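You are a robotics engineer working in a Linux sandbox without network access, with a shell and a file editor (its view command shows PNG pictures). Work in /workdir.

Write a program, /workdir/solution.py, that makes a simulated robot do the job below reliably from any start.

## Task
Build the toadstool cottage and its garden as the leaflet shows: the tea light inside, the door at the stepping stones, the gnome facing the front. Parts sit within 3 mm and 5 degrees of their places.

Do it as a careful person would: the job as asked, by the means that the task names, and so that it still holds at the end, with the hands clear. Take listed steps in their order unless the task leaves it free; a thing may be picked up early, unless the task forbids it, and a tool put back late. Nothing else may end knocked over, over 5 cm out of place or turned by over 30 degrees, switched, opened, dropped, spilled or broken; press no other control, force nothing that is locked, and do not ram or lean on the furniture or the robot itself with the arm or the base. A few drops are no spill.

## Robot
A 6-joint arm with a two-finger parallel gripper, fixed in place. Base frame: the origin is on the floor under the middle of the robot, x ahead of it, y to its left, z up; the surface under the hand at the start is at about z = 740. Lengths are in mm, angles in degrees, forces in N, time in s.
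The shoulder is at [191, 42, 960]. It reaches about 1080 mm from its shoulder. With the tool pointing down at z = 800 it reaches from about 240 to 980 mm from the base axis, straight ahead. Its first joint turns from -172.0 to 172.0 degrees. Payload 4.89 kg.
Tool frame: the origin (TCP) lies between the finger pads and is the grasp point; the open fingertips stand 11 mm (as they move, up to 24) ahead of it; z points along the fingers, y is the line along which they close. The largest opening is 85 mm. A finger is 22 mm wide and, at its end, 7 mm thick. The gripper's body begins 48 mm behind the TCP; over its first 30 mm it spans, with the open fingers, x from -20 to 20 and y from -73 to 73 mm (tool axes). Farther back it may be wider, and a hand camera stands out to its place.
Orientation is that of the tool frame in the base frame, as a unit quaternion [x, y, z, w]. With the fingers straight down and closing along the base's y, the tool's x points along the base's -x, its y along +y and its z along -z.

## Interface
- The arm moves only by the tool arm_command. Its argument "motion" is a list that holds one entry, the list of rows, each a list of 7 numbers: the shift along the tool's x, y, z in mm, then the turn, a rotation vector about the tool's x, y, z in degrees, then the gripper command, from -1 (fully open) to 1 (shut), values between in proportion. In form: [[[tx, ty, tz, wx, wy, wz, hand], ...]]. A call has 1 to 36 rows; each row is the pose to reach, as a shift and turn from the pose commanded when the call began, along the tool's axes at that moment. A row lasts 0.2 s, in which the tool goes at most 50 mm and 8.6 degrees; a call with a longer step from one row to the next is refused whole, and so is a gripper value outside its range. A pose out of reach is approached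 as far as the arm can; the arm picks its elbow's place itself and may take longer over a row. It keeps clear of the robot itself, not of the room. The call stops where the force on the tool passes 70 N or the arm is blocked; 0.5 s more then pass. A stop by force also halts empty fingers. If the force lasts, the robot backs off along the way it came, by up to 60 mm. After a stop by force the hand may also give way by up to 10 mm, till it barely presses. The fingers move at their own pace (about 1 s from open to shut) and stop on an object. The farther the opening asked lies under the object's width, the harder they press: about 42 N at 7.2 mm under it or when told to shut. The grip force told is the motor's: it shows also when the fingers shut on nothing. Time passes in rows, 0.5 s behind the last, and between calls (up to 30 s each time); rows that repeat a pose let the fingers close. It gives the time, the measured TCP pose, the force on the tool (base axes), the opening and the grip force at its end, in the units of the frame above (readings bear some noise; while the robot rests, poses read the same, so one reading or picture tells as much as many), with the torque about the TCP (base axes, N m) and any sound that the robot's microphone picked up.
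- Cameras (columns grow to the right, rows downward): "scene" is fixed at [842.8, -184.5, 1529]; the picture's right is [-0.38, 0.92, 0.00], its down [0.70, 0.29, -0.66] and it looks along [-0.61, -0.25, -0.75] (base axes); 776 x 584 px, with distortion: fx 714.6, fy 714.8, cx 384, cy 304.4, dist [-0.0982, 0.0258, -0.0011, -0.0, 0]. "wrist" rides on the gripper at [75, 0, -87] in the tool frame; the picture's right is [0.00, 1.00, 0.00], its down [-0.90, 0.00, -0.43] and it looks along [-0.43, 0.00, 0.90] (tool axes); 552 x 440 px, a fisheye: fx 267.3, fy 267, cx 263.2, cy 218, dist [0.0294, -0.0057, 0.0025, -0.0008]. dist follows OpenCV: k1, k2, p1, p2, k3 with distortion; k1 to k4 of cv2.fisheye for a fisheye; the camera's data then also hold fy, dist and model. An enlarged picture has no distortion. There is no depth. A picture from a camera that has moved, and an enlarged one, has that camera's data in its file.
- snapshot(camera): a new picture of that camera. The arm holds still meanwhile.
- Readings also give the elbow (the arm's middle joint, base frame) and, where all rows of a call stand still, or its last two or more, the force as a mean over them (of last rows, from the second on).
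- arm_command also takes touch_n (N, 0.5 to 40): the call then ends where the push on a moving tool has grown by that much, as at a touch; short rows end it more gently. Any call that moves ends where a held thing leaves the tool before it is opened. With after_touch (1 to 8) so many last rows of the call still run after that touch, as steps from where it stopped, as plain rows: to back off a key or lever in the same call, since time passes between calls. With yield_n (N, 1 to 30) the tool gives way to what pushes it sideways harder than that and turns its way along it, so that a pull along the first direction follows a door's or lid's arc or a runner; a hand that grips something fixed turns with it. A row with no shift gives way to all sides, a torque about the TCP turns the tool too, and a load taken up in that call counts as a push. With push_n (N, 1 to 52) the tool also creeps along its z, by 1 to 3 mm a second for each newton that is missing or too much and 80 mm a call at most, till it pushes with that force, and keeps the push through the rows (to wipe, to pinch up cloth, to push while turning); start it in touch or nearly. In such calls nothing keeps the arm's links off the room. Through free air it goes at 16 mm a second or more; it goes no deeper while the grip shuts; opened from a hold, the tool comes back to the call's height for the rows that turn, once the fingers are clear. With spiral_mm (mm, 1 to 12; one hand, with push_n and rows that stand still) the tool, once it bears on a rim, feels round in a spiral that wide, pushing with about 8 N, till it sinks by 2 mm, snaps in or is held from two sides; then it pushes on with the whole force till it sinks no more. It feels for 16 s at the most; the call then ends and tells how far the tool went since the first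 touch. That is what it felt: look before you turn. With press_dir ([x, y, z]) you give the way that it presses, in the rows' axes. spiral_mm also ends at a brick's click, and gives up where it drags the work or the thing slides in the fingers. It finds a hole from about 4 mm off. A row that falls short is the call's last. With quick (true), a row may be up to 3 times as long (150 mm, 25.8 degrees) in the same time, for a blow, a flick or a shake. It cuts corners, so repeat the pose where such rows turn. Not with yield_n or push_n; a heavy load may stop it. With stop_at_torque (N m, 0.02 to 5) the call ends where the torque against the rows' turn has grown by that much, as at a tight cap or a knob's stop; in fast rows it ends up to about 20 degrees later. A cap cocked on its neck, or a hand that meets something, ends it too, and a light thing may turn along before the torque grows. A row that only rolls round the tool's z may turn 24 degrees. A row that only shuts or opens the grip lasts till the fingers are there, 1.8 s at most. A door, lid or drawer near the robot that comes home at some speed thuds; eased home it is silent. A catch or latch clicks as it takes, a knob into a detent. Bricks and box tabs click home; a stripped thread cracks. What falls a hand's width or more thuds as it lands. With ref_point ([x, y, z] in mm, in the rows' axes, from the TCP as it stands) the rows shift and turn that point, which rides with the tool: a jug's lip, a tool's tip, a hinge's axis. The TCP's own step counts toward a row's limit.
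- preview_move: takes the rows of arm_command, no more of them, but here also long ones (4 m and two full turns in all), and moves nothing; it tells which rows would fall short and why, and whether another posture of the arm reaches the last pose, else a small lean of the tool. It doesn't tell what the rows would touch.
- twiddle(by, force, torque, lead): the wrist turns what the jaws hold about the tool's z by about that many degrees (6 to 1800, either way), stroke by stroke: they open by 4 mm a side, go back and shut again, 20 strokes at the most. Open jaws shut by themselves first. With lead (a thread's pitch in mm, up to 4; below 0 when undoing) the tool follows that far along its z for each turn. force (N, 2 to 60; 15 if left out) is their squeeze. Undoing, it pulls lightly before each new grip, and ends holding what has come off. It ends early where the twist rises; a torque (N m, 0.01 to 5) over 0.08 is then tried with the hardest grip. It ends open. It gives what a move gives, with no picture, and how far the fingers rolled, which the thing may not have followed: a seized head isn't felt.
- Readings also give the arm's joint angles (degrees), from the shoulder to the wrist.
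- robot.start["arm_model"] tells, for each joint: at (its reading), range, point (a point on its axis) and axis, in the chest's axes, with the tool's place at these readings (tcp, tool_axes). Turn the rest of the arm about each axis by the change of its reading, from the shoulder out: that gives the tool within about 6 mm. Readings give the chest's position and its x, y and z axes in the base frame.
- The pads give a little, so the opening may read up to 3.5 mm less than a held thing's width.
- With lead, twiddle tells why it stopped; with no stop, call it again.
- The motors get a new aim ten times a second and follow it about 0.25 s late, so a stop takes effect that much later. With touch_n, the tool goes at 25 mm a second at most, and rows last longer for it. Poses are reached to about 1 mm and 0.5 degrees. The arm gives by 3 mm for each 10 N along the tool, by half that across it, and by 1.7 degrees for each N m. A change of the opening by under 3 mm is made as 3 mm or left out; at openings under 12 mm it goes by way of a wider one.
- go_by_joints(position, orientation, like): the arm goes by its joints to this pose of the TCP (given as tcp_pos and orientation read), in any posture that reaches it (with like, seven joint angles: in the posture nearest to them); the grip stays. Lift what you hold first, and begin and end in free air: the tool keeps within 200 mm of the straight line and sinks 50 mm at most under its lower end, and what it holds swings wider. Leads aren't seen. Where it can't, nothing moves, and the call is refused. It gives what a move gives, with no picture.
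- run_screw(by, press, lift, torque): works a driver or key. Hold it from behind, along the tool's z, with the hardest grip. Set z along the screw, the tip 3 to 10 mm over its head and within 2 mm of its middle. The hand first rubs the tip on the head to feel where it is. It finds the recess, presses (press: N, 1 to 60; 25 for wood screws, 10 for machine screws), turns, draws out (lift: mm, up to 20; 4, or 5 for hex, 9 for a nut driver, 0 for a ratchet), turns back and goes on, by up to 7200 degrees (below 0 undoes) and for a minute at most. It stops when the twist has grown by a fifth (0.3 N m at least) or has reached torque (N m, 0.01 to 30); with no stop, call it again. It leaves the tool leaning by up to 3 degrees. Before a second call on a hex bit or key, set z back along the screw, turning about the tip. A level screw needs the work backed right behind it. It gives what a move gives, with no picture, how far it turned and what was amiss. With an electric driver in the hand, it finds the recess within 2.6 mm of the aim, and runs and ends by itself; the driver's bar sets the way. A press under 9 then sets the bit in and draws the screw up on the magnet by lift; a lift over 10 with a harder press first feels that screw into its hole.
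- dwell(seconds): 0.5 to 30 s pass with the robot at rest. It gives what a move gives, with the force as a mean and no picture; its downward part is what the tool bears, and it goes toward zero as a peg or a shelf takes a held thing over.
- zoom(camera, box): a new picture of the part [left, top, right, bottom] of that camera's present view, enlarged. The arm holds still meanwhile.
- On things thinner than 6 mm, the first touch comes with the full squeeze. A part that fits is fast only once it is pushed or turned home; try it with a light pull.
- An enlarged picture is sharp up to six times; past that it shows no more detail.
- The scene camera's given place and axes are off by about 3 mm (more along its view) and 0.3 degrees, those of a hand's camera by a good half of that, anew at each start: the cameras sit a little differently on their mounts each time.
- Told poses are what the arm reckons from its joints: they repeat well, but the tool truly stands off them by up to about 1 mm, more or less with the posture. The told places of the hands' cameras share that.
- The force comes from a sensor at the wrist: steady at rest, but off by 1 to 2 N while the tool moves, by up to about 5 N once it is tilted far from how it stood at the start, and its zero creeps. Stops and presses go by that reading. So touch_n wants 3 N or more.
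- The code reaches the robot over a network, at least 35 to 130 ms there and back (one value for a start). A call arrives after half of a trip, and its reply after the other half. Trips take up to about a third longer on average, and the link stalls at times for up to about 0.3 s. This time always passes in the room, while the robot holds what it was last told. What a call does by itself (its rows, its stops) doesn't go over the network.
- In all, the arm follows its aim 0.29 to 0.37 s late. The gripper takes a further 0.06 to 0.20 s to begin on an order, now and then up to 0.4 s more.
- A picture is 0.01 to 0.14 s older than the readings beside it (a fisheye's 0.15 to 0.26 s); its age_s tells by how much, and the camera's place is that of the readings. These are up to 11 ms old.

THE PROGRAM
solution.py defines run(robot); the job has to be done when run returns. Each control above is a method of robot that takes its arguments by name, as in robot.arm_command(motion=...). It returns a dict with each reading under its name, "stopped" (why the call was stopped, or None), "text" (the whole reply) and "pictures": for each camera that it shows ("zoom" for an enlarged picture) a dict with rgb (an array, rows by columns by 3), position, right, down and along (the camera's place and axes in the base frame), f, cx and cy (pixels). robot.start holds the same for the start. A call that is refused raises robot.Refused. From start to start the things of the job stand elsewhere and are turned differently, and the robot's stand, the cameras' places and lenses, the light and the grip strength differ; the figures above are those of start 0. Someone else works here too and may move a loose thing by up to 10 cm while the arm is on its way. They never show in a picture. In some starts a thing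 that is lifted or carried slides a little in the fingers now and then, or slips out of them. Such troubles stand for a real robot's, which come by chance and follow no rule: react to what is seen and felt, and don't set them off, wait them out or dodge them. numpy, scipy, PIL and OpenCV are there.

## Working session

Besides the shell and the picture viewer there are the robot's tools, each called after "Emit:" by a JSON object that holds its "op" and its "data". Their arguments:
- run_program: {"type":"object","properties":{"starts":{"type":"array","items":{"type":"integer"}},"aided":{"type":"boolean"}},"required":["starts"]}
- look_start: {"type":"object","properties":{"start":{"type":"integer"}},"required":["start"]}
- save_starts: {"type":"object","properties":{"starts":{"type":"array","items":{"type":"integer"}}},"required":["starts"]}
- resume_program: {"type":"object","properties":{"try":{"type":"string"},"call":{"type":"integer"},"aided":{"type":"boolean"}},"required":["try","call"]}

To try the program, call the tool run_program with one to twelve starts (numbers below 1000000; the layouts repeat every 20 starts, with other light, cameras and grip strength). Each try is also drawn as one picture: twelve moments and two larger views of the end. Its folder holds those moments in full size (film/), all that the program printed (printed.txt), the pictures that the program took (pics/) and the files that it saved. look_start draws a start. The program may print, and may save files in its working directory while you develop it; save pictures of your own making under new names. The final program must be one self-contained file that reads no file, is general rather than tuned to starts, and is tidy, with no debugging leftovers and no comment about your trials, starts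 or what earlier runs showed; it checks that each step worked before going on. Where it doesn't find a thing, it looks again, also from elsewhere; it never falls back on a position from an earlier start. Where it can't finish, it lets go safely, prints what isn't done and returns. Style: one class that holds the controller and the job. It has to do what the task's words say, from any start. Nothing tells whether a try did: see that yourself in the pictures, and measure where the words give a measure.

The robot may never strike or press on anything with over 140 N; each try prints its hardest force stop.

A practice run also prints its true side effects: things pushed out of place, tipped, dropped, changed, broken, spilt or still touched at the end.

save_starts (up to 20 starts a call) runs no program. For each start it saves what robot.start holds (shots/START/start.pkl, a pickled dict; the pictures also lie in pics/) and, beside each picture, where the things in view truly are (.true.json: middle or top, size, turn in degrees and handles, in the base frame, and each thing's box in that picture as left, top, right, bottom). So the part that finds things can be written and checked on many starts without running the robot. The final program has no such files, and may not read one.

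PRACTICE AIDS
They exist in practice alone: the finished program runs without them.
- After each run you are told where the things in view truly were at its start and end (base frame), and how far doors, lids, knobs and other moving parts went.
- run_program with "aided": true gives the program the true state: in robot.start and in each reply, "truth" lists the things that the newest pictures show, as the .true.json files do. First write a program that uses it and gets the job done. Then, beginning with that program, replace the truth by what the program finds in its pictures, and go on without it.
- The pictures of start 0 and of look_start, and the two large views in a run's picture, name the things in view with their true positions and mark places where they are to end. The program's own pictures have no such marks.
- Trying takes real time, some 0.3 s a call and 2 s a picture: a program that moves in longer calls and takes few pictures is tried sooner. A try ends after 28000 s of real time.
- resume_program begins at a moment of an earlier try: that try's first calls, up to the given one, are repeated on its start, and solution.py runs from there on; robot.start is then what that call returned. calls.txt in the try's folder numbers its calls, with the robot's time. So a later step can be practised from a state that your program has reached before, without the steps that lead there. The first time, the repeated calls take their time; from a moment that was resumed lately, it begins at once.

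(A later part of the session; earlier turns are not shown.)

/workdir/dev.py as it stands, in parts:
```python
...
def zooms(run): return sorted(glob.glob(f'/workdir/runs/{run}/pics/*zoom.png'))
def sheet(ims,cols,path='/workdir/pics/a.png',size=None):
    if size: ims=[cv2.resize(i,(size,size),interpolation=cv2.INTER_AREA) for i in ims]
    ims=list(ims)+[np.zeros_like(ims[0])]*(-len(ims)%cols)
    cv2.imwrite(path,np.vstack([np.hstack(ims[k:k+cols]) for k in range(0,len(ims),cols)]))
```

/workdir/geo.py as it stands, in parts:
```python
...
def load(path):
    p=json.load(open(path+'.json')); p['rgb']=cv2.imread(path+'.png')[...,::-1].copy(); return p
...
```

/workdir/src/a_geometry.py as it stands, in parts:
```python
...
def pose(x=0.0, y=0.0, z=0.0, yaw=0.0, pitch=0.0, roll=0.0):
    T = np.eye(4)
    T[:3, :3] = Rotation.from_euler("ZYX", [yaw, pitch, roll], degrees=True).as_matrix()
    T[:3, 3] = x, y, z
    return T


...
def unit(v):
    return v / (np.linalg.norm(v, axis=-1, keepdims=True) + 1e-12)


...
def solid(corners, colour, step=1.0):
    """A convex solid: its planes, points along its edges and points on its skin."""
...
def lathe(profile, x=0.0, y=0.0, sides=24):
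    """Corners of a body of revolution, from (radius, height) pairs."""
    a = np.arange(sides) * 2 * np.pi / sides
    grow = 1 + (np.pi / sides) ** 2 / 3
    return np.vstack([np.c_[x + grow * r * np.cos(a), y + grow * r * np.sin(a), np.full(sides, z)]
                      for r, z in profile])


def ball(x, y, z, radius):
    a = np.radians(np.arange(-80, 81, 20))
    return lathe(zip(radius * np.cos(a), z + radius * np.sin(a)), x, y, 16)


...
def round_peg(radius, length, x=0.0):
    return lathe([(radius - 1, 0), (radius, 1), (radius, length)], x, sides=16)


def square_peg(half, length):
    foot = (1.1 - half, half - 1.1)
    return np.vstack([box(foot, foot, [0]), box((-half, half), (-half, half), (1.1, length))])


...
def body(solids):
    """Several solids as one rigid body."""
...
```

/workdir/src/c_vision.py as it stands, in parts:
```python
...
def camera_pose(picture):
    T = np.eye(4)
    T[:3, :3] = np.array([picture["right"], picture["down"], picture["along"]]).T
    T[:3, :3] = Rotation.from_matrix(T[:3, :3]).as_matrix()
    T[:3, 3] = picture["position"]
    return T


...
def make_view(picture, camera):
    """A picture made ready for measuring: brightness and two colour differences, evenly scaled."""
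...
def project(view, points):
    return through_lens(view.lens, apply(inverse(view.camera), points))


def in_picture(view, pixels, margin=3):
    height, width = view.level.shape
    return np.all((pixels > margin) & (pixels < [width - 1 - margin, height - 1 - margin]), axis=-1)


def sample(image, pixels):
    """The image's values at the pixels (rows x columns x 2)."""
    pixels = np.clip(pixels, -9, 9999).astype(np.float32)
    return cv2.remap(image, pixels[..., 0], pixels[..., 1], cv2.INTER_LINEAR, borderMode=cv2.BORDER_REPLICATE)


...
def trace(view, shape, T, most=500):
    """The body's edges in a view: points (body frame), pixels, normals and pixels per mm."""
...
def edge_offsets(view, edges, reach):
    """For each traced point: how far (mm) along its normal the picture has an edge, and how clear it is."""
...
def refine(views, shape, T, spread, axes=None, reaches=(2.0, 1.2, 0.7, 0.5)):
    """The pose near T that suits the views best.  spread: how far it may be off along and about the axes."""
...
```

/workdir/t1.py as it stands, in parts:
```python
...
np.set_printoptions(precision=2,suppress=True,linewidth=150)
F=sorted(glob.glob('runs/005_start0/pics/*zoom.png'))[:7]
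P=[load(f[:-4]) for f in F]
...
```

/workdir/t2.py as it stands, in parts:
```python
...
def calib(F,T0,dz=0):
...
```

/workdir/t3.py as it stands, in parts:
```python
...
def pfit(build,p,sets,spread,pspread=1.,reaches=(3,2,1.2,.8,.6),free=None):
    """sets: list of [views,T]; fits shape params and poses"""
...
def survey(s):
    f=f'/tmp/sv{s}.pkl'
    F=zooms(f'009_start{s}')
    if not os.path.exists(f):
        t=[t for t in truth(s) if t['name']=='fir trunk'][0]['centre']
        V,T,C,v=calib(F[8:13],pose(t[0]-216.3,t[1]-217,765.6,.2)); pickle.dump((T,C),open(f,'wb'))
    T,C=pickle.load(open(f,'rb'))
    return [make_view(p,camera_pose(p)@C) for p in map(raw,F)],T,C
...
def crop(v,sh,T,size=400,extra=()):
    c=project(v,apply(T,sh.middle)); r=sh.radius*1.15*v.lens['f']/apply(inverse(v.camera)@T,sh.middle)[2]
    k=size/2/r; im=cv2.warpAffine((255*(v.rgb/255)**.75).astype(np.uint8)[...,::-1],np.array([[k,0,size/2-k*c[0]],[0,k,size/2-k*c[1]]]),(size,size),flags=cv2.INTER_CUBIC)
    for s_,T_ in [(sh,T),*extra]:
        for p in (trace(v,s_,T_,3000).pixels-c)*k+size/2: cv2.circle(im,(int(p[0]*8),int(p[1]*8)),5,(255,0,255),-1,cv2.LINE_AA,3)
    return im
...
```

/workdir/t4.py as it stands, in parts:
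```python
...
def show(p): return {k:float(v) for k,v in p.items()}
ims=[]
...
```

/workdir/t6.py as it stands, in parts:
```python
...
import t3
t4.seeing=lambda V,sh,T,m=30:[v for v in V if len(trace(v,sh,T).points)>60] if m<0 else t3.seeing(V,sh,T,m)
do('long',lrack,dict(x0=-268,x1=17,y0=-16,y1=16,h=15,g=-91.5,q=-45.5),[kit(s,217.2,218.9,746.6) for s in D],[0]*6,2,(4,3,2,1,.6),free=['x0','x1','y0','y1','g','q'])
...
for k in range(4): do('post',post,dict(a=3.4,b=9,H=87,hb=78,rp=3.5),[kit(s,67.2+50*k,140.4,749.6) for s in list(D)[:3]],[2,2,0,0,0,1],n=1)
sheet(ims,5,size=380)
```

View /workdir/pics/a.png

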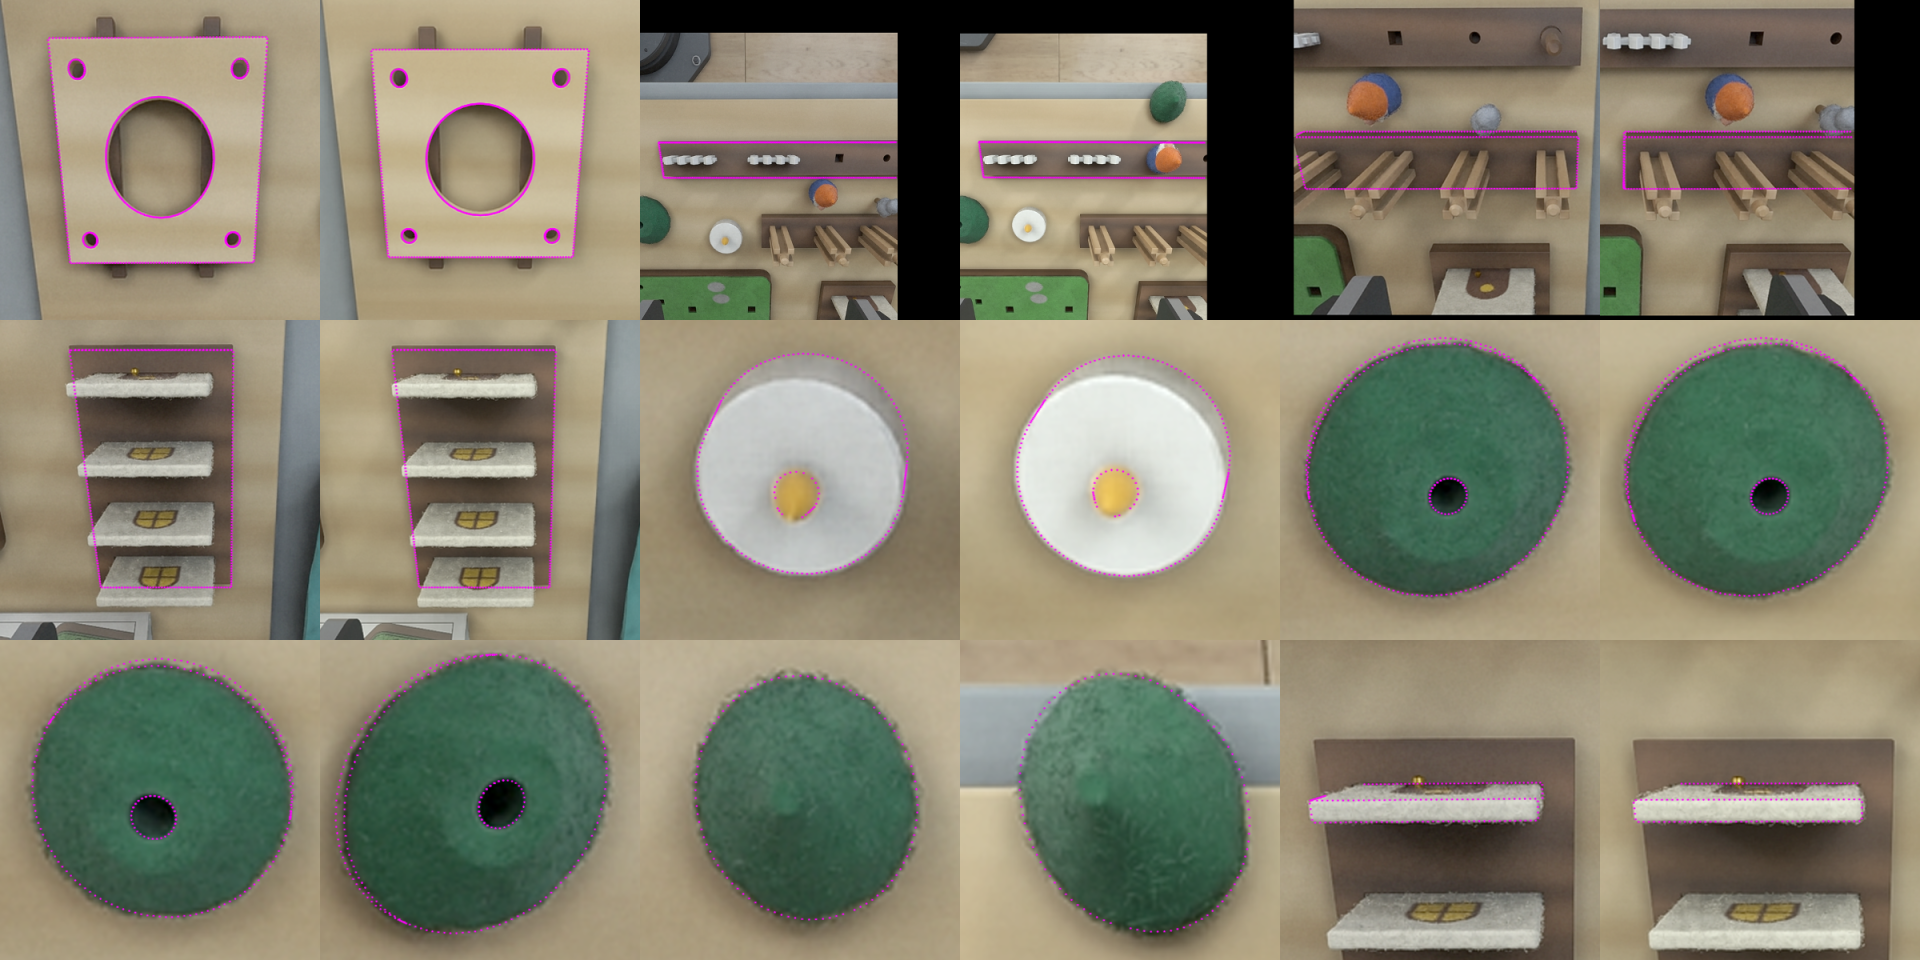

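```bash
cd /workdir && sed -i 's/points)>60/points)>15/; /^do(.long/d; /^do(.postrack/d; /^do(.wallrack/d' t6.py && sed -i 's/^sheet(ims,5,size=380)//' t6.py && cat >> t6.py <<'EOF'
F=zooms('010_start18')
V,T,C,v=calib(F[:5],pose(373,-613.5,765.6,.2)); print(T[:3,3],v)
W=[make_view(p,camera_pose(p)@C) for p in map(raw,F)]; pickle.dump((T,C),open('/tmp/sv18b.pkl','wb'))
def puff(x1,z1,r1,x2,z2,r2,x3,z3,r3,y2,y3,y1): return [solid(round_peg(2.9,13),'post',.6),solid(ball(x1,y1,z1,r1),'grey',.6),solid(ball(x2,y2,z2,r2),'grey',.6),solid(ball(x3,y3,z3,r3),'grey',.6)]
T0=pose(571,-355,746.6,125)
T0=refine(W[5:13],body(puff(0,17,6,0,25,8,0,35,6,0,0,0)[:1]),T0,[3,3,0,0,0,0],reaches=(3,2,1,.5)); print(T0[:3,3])
sets=[[W[5:13],T0]]
q=pfit(puff,dict(x1=0,z1=17,r1=6,x2=0,z2=25,r2=8,x3=0,z3=35,r3=6,y2=0,y3=0,y1=0),sets,[.3,.3,0,0,0,0],2,(4,3,2,1.5,1,1)); print(show(q),sets[0][1][:3,3])
for v in W[5:13:3]: ims.append(crop(v,body(puff(**q)),sets[0][1]))
def gnome(r,r2,h,rh,H,ny,nz): return [solid(square_peg(3.5,12),'post',.7),solid(lathe([(r-1,12),(r,13),(r2,h)]),'blue',.7),solid(lathe([(rh,h),(.8,H)]),'orange',.7),solid(ball(0,ny,nz,3.2),'pink',.5)]
best=[]
for x in range(455,480,4):
  for y in range(-372,-350,4):
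    sh=body(gnome(12.5,11.5,36,11.5,62,12,33)[:3]) if not best else sh
    sc=0
    for v in W[13:21:2]:
        e=trace(v,sh,pose(x,y,746.6),80); o,c=edge_offsets(v,e,2); sc+=c.mean()
    best.append((sc,x,y))
print(max(best)); T0=refine(W[13:21],sh,pose(*max(best)[1:],746.6),[3,3,0,0,0,0],reaches=(4,3,2,1))
sets=[[W[13:21],T0@pose(yaw=-160)]]
q=pfit(gnome,dict(r=12.5,r2=11.5,h=36,rh=11.5,H=62,ny=12,nz=33),sets,[1,1,0,0,0,0],2,(3,2,1.5,1,1),free=['r','r2','h','rh','H']); print(show(q),sets[0][1][:3,3])
for v in W[13:21]: ims.append(crop(v,body(gnome(**q)),sets[0][1]))
sheet(ims[:14],5,size=380); sheet(ims[14:],4,'pics/b.png',size=400)
EOF
time python t6.py
```

```text
trunk {'r': 5.9, 'r2': 3.4, 'h': 32.0, 'H': 77.62}
     0 1 [ 0.28 -0.02  0.  ] 0.0
     2 1 [ 0.25 -0.14  0.  ] 0.0
     3 1 [-0.01 -0.45  0.  ] 0.0
     5 1 [ 0.04 -0.21  0.  ] 0.0
     8 1 [ 0.06 -0.14  0.  ] 0.0
     10 1 [-0.69  0.11  0.  ] 0.0
roof {'r': 70.25, 'z1': 16.0, 'r2': 65.37, 'r3': 51.0, 'r4': 33.0, 'zt': 53.0, 'rc': 11.2, 'H': 72.33, 'rh': 3.11}
     0 5 [0.52 1.22 0.  ] 0.0
     2 5 [-0.29  1.02  0.  ] 0.0
     3 5 [-2.87 -0.42  0.  ] 0.0
     5 5 [-0.6  -1.69  0.  ] 0.0
     8 5 [1.29 0.3  0.  ] 0.0
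     10 6 [-2.19 -1.79  0.  ] 0.0
fence {'w': 3.58, 'L': 24.2, 'H': 43.1}
     0 2 [ 0.17 -0.76  0.  ] 0.74
     2 2 [-0.16 -0.51  0.  ] 0.09
     3 2 [ 0.24 -0.79  0.  ] 0.24
     5 2 [-0.11 -0.5   0.  ] -0.08
     8 2 [ 0.41 -0.33  0.  ] 0.06
     10 2 [-0.24 -0.48  0.  ] 0.18
fence {'w': 1.88, 'L': 24.24, 'H': 48.3}
     0 2 [-0.43 -0.73  0.  ] 0.37
     2 2 [-1.17 -0.64  0.  ] 0.27
     3 2 [-0.61 -0.83  0.  ] 0.1
     5 2 [-1.03 -0.62  0.  ] 0.2
     8 2 [-0.57 -0.62  0.  ] 0.17
     10 2 [-1.19 -0.9   0.  ] 0.39
post {'a': 3.53, 'b': 8.82, 'H': 85.47, 'hb': 78.85, 'rp': 3.39}
     0 3 [ 0.2  -0.26  0.  ] 1.24
     2 3 [ 0.04 -0.43  0.  ] 0.98
     3 3 [ 0.22 -0.32  0.  ] 1.23
post {'a': 3.51, 'b': 8.81, 'H': 86.9, 'hb': 78.95, 'rp': 3.32}
     0 4 [ 0.21 -0.13  0.  ] 1.59
     2 4 [ 0.25 -0.09  0.  ] 1.57
     3 4 [ 0.16 -0.33  0.  ] 0.79
post {'a': 3.55, 'b': 8.82, 'H': 81.6, 'hb': 78.99, 'rp': 4.98}
     0 4 [0.34 0.08 0.  ] 0.97
     2 3 [0.47 0.14 0.  ] 1.0
     3 4 [ 0.16 -0.11  0.  ] 0.54
post {'a': 3.53, 'b': 8.93, 'H': 83.64, 'hb': 79.33, 'rp': 4.73}
     0 2 [0.23 0.7  0.  ] 0.21
     2 2 [0.36 0.75 0.  ] 0.9
     3 2 [0.17 0.18 0.  ] 1.06
[ 372.22 -616.31  765.6 ] [-0.79 -2.8   0.    0.    0.   -0.02 -1.78  0.95 -5.75 -0.05 -0.12  0.05]
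[ 571.64 -356.66  746.6 ]
{'x1': 0.03, 'z1': 18.08, 'r1': 6.24, 'x2': -1.81, 'z2': 25.5, 'r2': 8.84, 'x3': 2.37, 'z3': 35.77, 'r3': 7.36, 'y2': -0.03, 'y3': -0.91, 'y1': -0.17} [ 571.64 -356.65  746.6 ]
(np.float32(3.9160342), 455, -360)
{'r': 11.83, 'r2': 11.73, 'h': 36.66, 'rh': 11.26, 'H': 63.67, 'ny': 12.0, 'nz': 33.0} [ 455.65 -360.46  746.6 ]
real	0m48.052s
user	0m47.751s
sys	0m1.094s
```

View /workdir/pics/a.png

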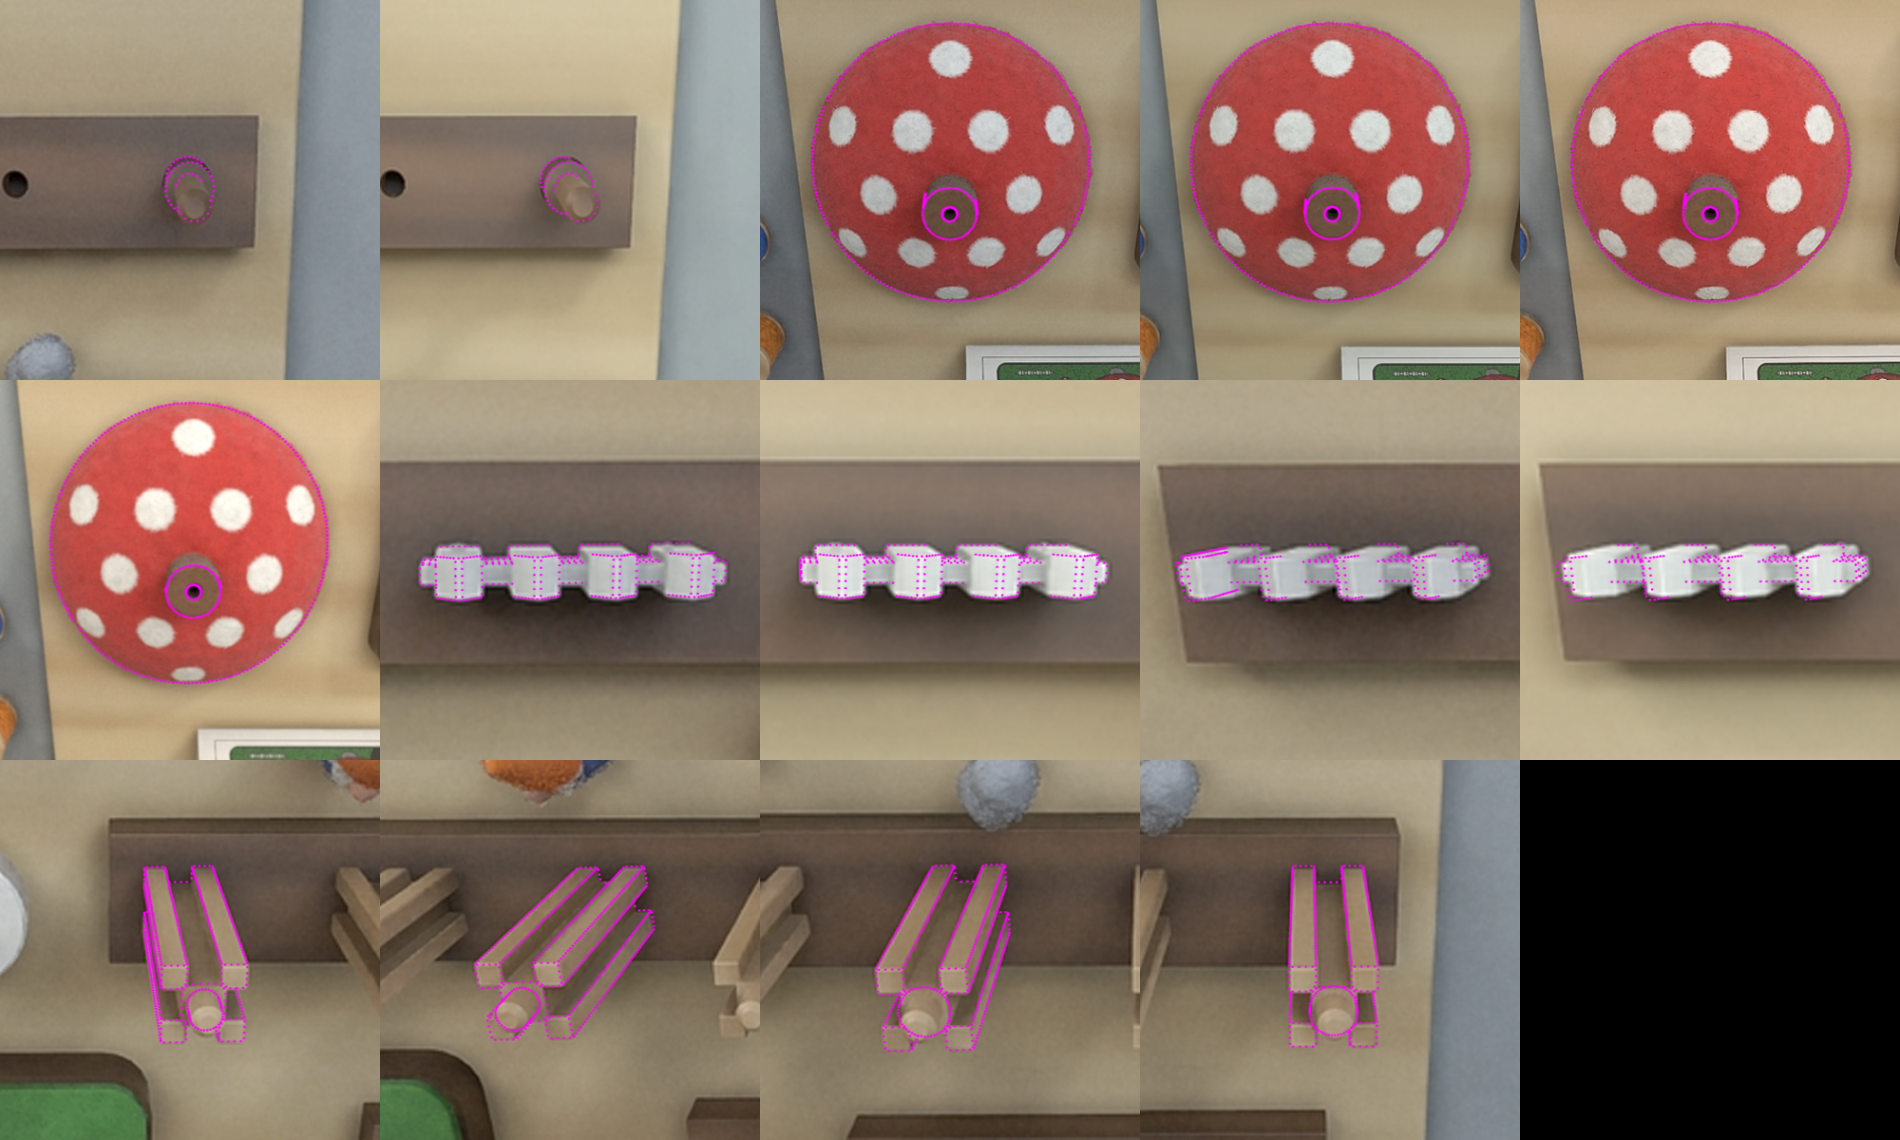

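View /workdir/pics/b.png

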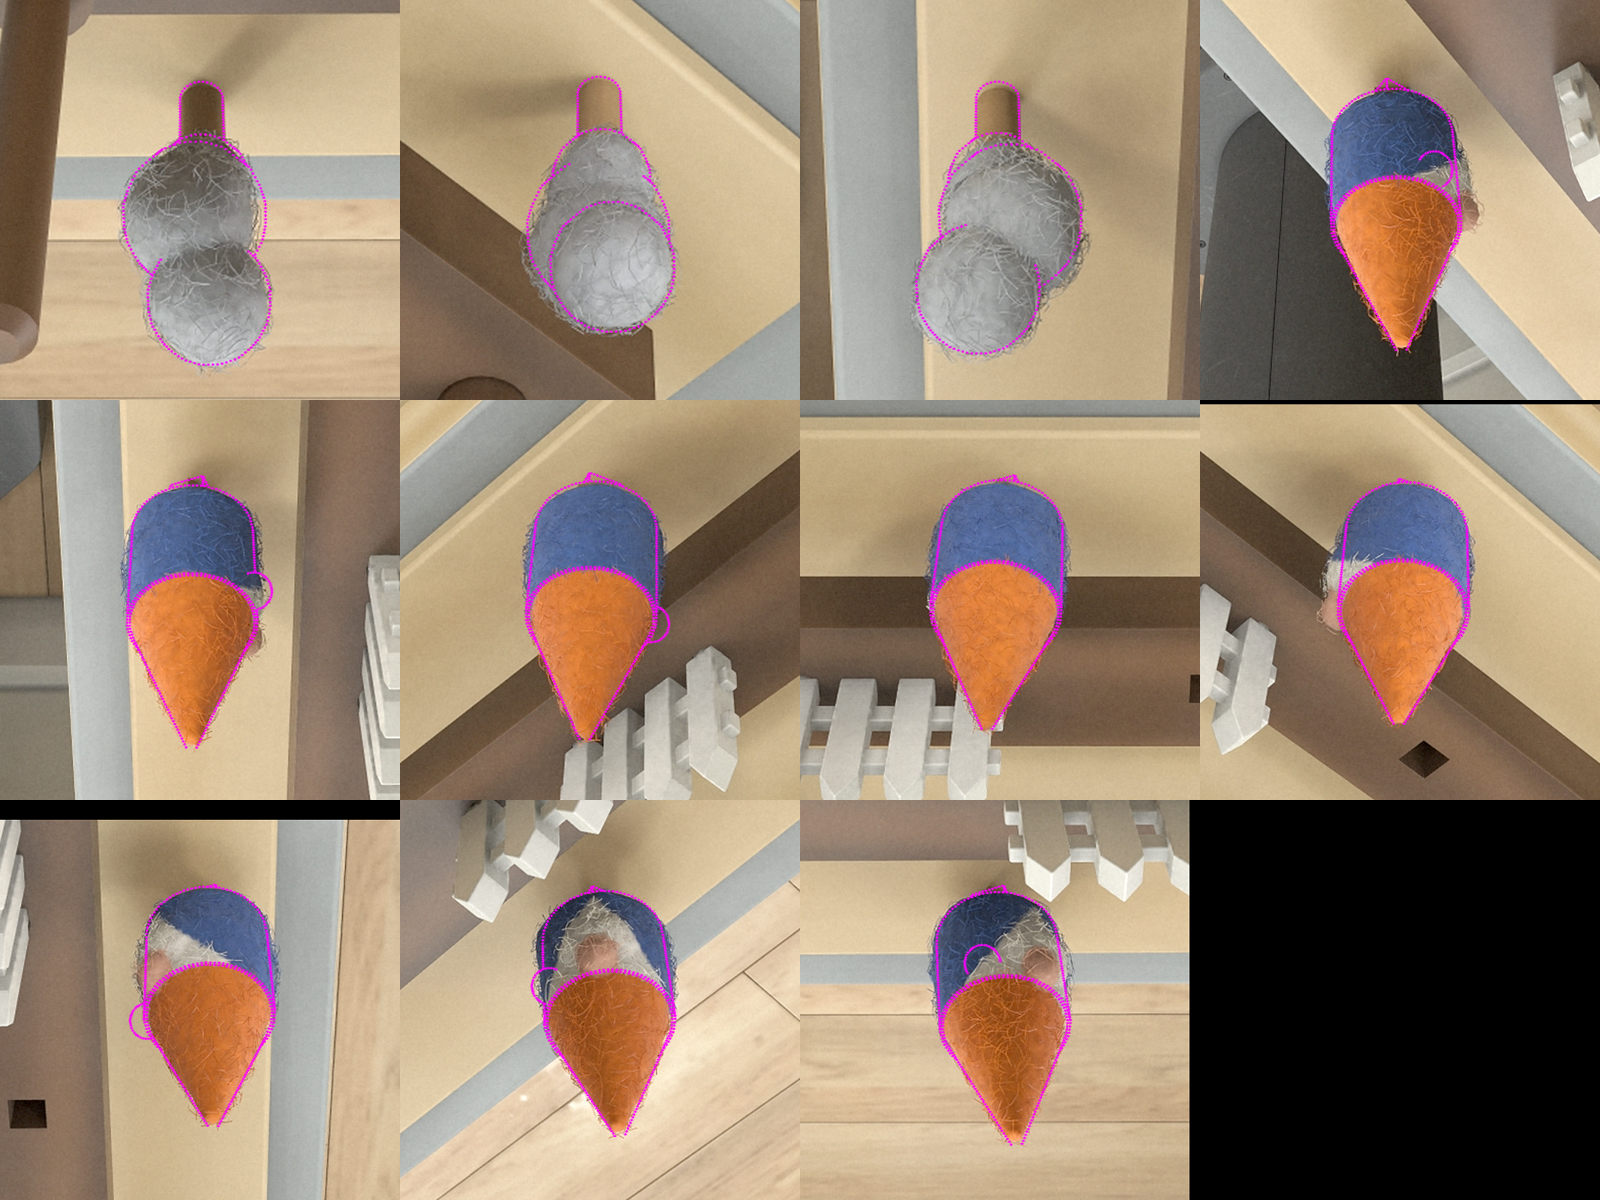

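```bash
cd /workdir && cat > t7.py <<'EOF'
from t3 import *
F=zooms('010_start18'); T,C=pickle.load(open('/tmp/sv18b.pkl','rb'))
W=[make_view(p,camera_pose(p)@C) for p in map(raw,F)]
def g(v,P): return (255*(sample(v.rgb,project(v,P.reshape(-1,3)).reshape(P.shape[:2]+(2,))).clip(0)/255)**.75).astype(np.uint8)[...,::-1].copy()
def grid(im,x0,x1,y0,y1,st,sty=None):
    H,Wd=im.shape[:2]
    for x in np.arange(np.ceil(x0/st)*st,x1,st): i=int((x-x0)/(x1-x0)*Wd); im[::4,i]=(0,255,255); cv2.putText(im,'%d'%x,(i+2,12),0,.4,(0,0,255))
    st=sty or st
    for y in np.arange(np.ceil(y0/st)*st,y1,st): i=min(H-1,int((y1-y)/(y1-y0)*H)); im[i,::4]=(0,255,255); cv2.putText(im,'%d'%y,(2,i-2),0,.4,(0,0,255))
    return im
ims=[]
A,Z=np.meshgrid(np.linspace(-190,-50,400),np.linspace(42,10,400))
for k in (18,19,20):
    ims.append(grid(g(W[k],np.stack([455.65+12.3*np.cos(np.radians(A+180)),-360.46+12.3*np.sin(np.radians(A+180)),746.6+Z],-1)),-10,130,10,42,20,5))
V,Tp,_=survey(0)
X,Z=np.meshgrid(np.linspace(-36,36,400),np.linspace(70,-2,400))
F5=[raw(f) for f in zooms('005_start0')]
W5=[make_view(p,camera_pose(p)) for p in F5]
for y in (52.9+3,52.9-38*3+3):
    P=np.stack([Tp[0,3]+173.2+X,X*0+Tp[1,3]+y,749.6+Z],-1); c=P[200,200]
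    L=[(unit(v.camera[:3,3]-c)[1],i) for i,v in enumerate(V+W5) if in_picture(v,project(v,c),20)]
    ims.append(grid(g((V+W5)[max(L)[1]],P),-36,36,-2,70,10))
X,Y=np.meshgrid(np.linspace(-75,75,400),np.linspace(75,-75,400)); R=np.hypot(X,Y)
Zr=np.interp(R,[12,33,51,65,69,70],[53,47,38,27,16,8])
ims.append(grid(g(V[6],np.stack([52.5+X,-564.8+Y,746.6+Zr],-1)),-75,75,-75,75,20))
sheet(ims,3)
for k in (18,19,20): print(np.degrees(np.arctan2(*(W[k].camera[:2,3]-[455.65,-360.46])[::-1])))
for n in ('door','frame','roof','post'): print(n,dict(np.load(f'runs/00{7 if n=="post" else 8}_start1/{n}_w.npz')).keys())
EOF
python t7.py
```

```text
-178.14988618426563
-129.4688292709483
-84.06093041324264
door dict_keys(['tcp', 'q', 'position', 'right', 'down', 'along', 'f', 'cx', 'cy', 'age_s', 'rgb'])
frame dict_keys(['tcp', 'q', 'position', 'right', 'down', 'along', 'f', 'cx', 'cy', 'age_s', 'rgb'])
roof dict_keys(['tcp', 'q', 'position', 'right', 'down', 'along', 'f', 'cx', 'cy', 'age_s', 'rgb'])
post dict_keys(['tcp', 'q', 'position', 'right', 'down', 'along', 'f', 'cx', 'cy', 'age_s', 'rgb'])
```

View /workdir/pics/a.png

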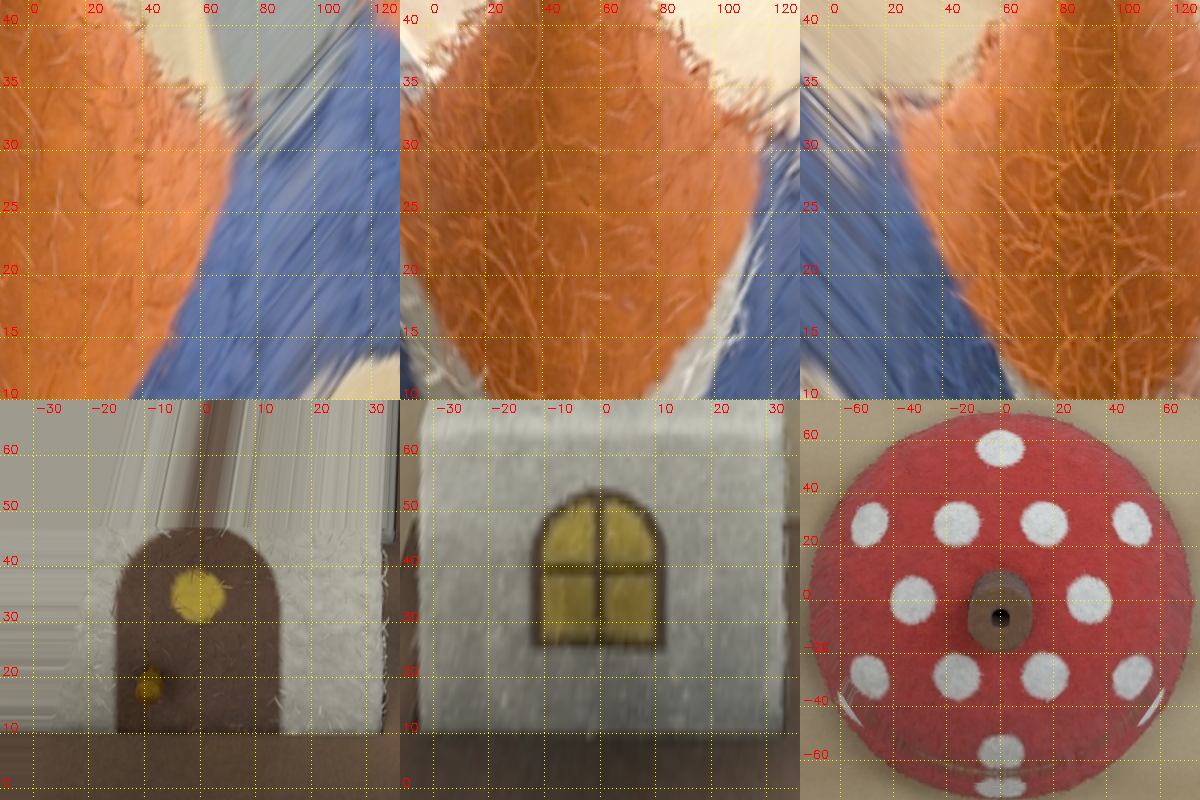

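```bash
cd /workdir && cat > t7.py <<'EOF'
from t3 import *
F=zooms('010_start18'); T,C=pickle.load(open('/tmp/sv18b.pkl','rb'))
W=[make_view(p,camera_pose(p)@C) for p in map(raw,F)]
def g(v,P): return (255*(sample(v.rgb,project(v,P.reshape(-1,3)).reshape(P.shape[:2]+(2,))).clip(0)/255)**.75).astype(np.uint8)[...,::-1].copy()
def grid(im,x0,x1,y0,y1,st,sty=None):
    H,Wd=im.shape[:2]
    for x in np.arange(np.ceil(x0/st)*st,x1,st): i=int((x-x0)/(x1-x0)*Wd); im[::4,i]=(0,255,255); cv2.putText(im,'%d'%x,(i+2,12),0,.4,(0,0,255))
    st=sty or st
    for y in np.arange(np.ceil(y0/st)*st,y1,st): i=min(H-1,int((y1-y)/(y1-y0)*H)); im[i,::4]=(0,255,255); cv2.putText(im,'%d'%y,(2,i-2),0,.4,(0,0,255))
    return im
ims=[]
A,Z=np.meshgrid(np.linspace(-200,-60,400),np.linspace(42,10,400))
for k in (18,19,20):
    ims.append(grid(g(W[k],np.stack([455.65+12.3*np.cos(np.radians(A)),-360.46+12.3*np.sin(np.radians(A)),746.6+Z],-1)),-200,-60,10,42,20,5))
for n in ('post','door','tea','frame','roof','puff','trunk','large','top','fence','gnome'):
    d=np.load(f'runs/00{7 if n=="post" else 8}_start1/{n}_w.npz'); ims.append((255*(cv2.resize(d['rgb'],(400,400))/255.)**.8).astype(np.uint8)[...,::-1])
sheet(ims,5,size=380)
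EOF
python t7.py
```

```text
(no output)
```

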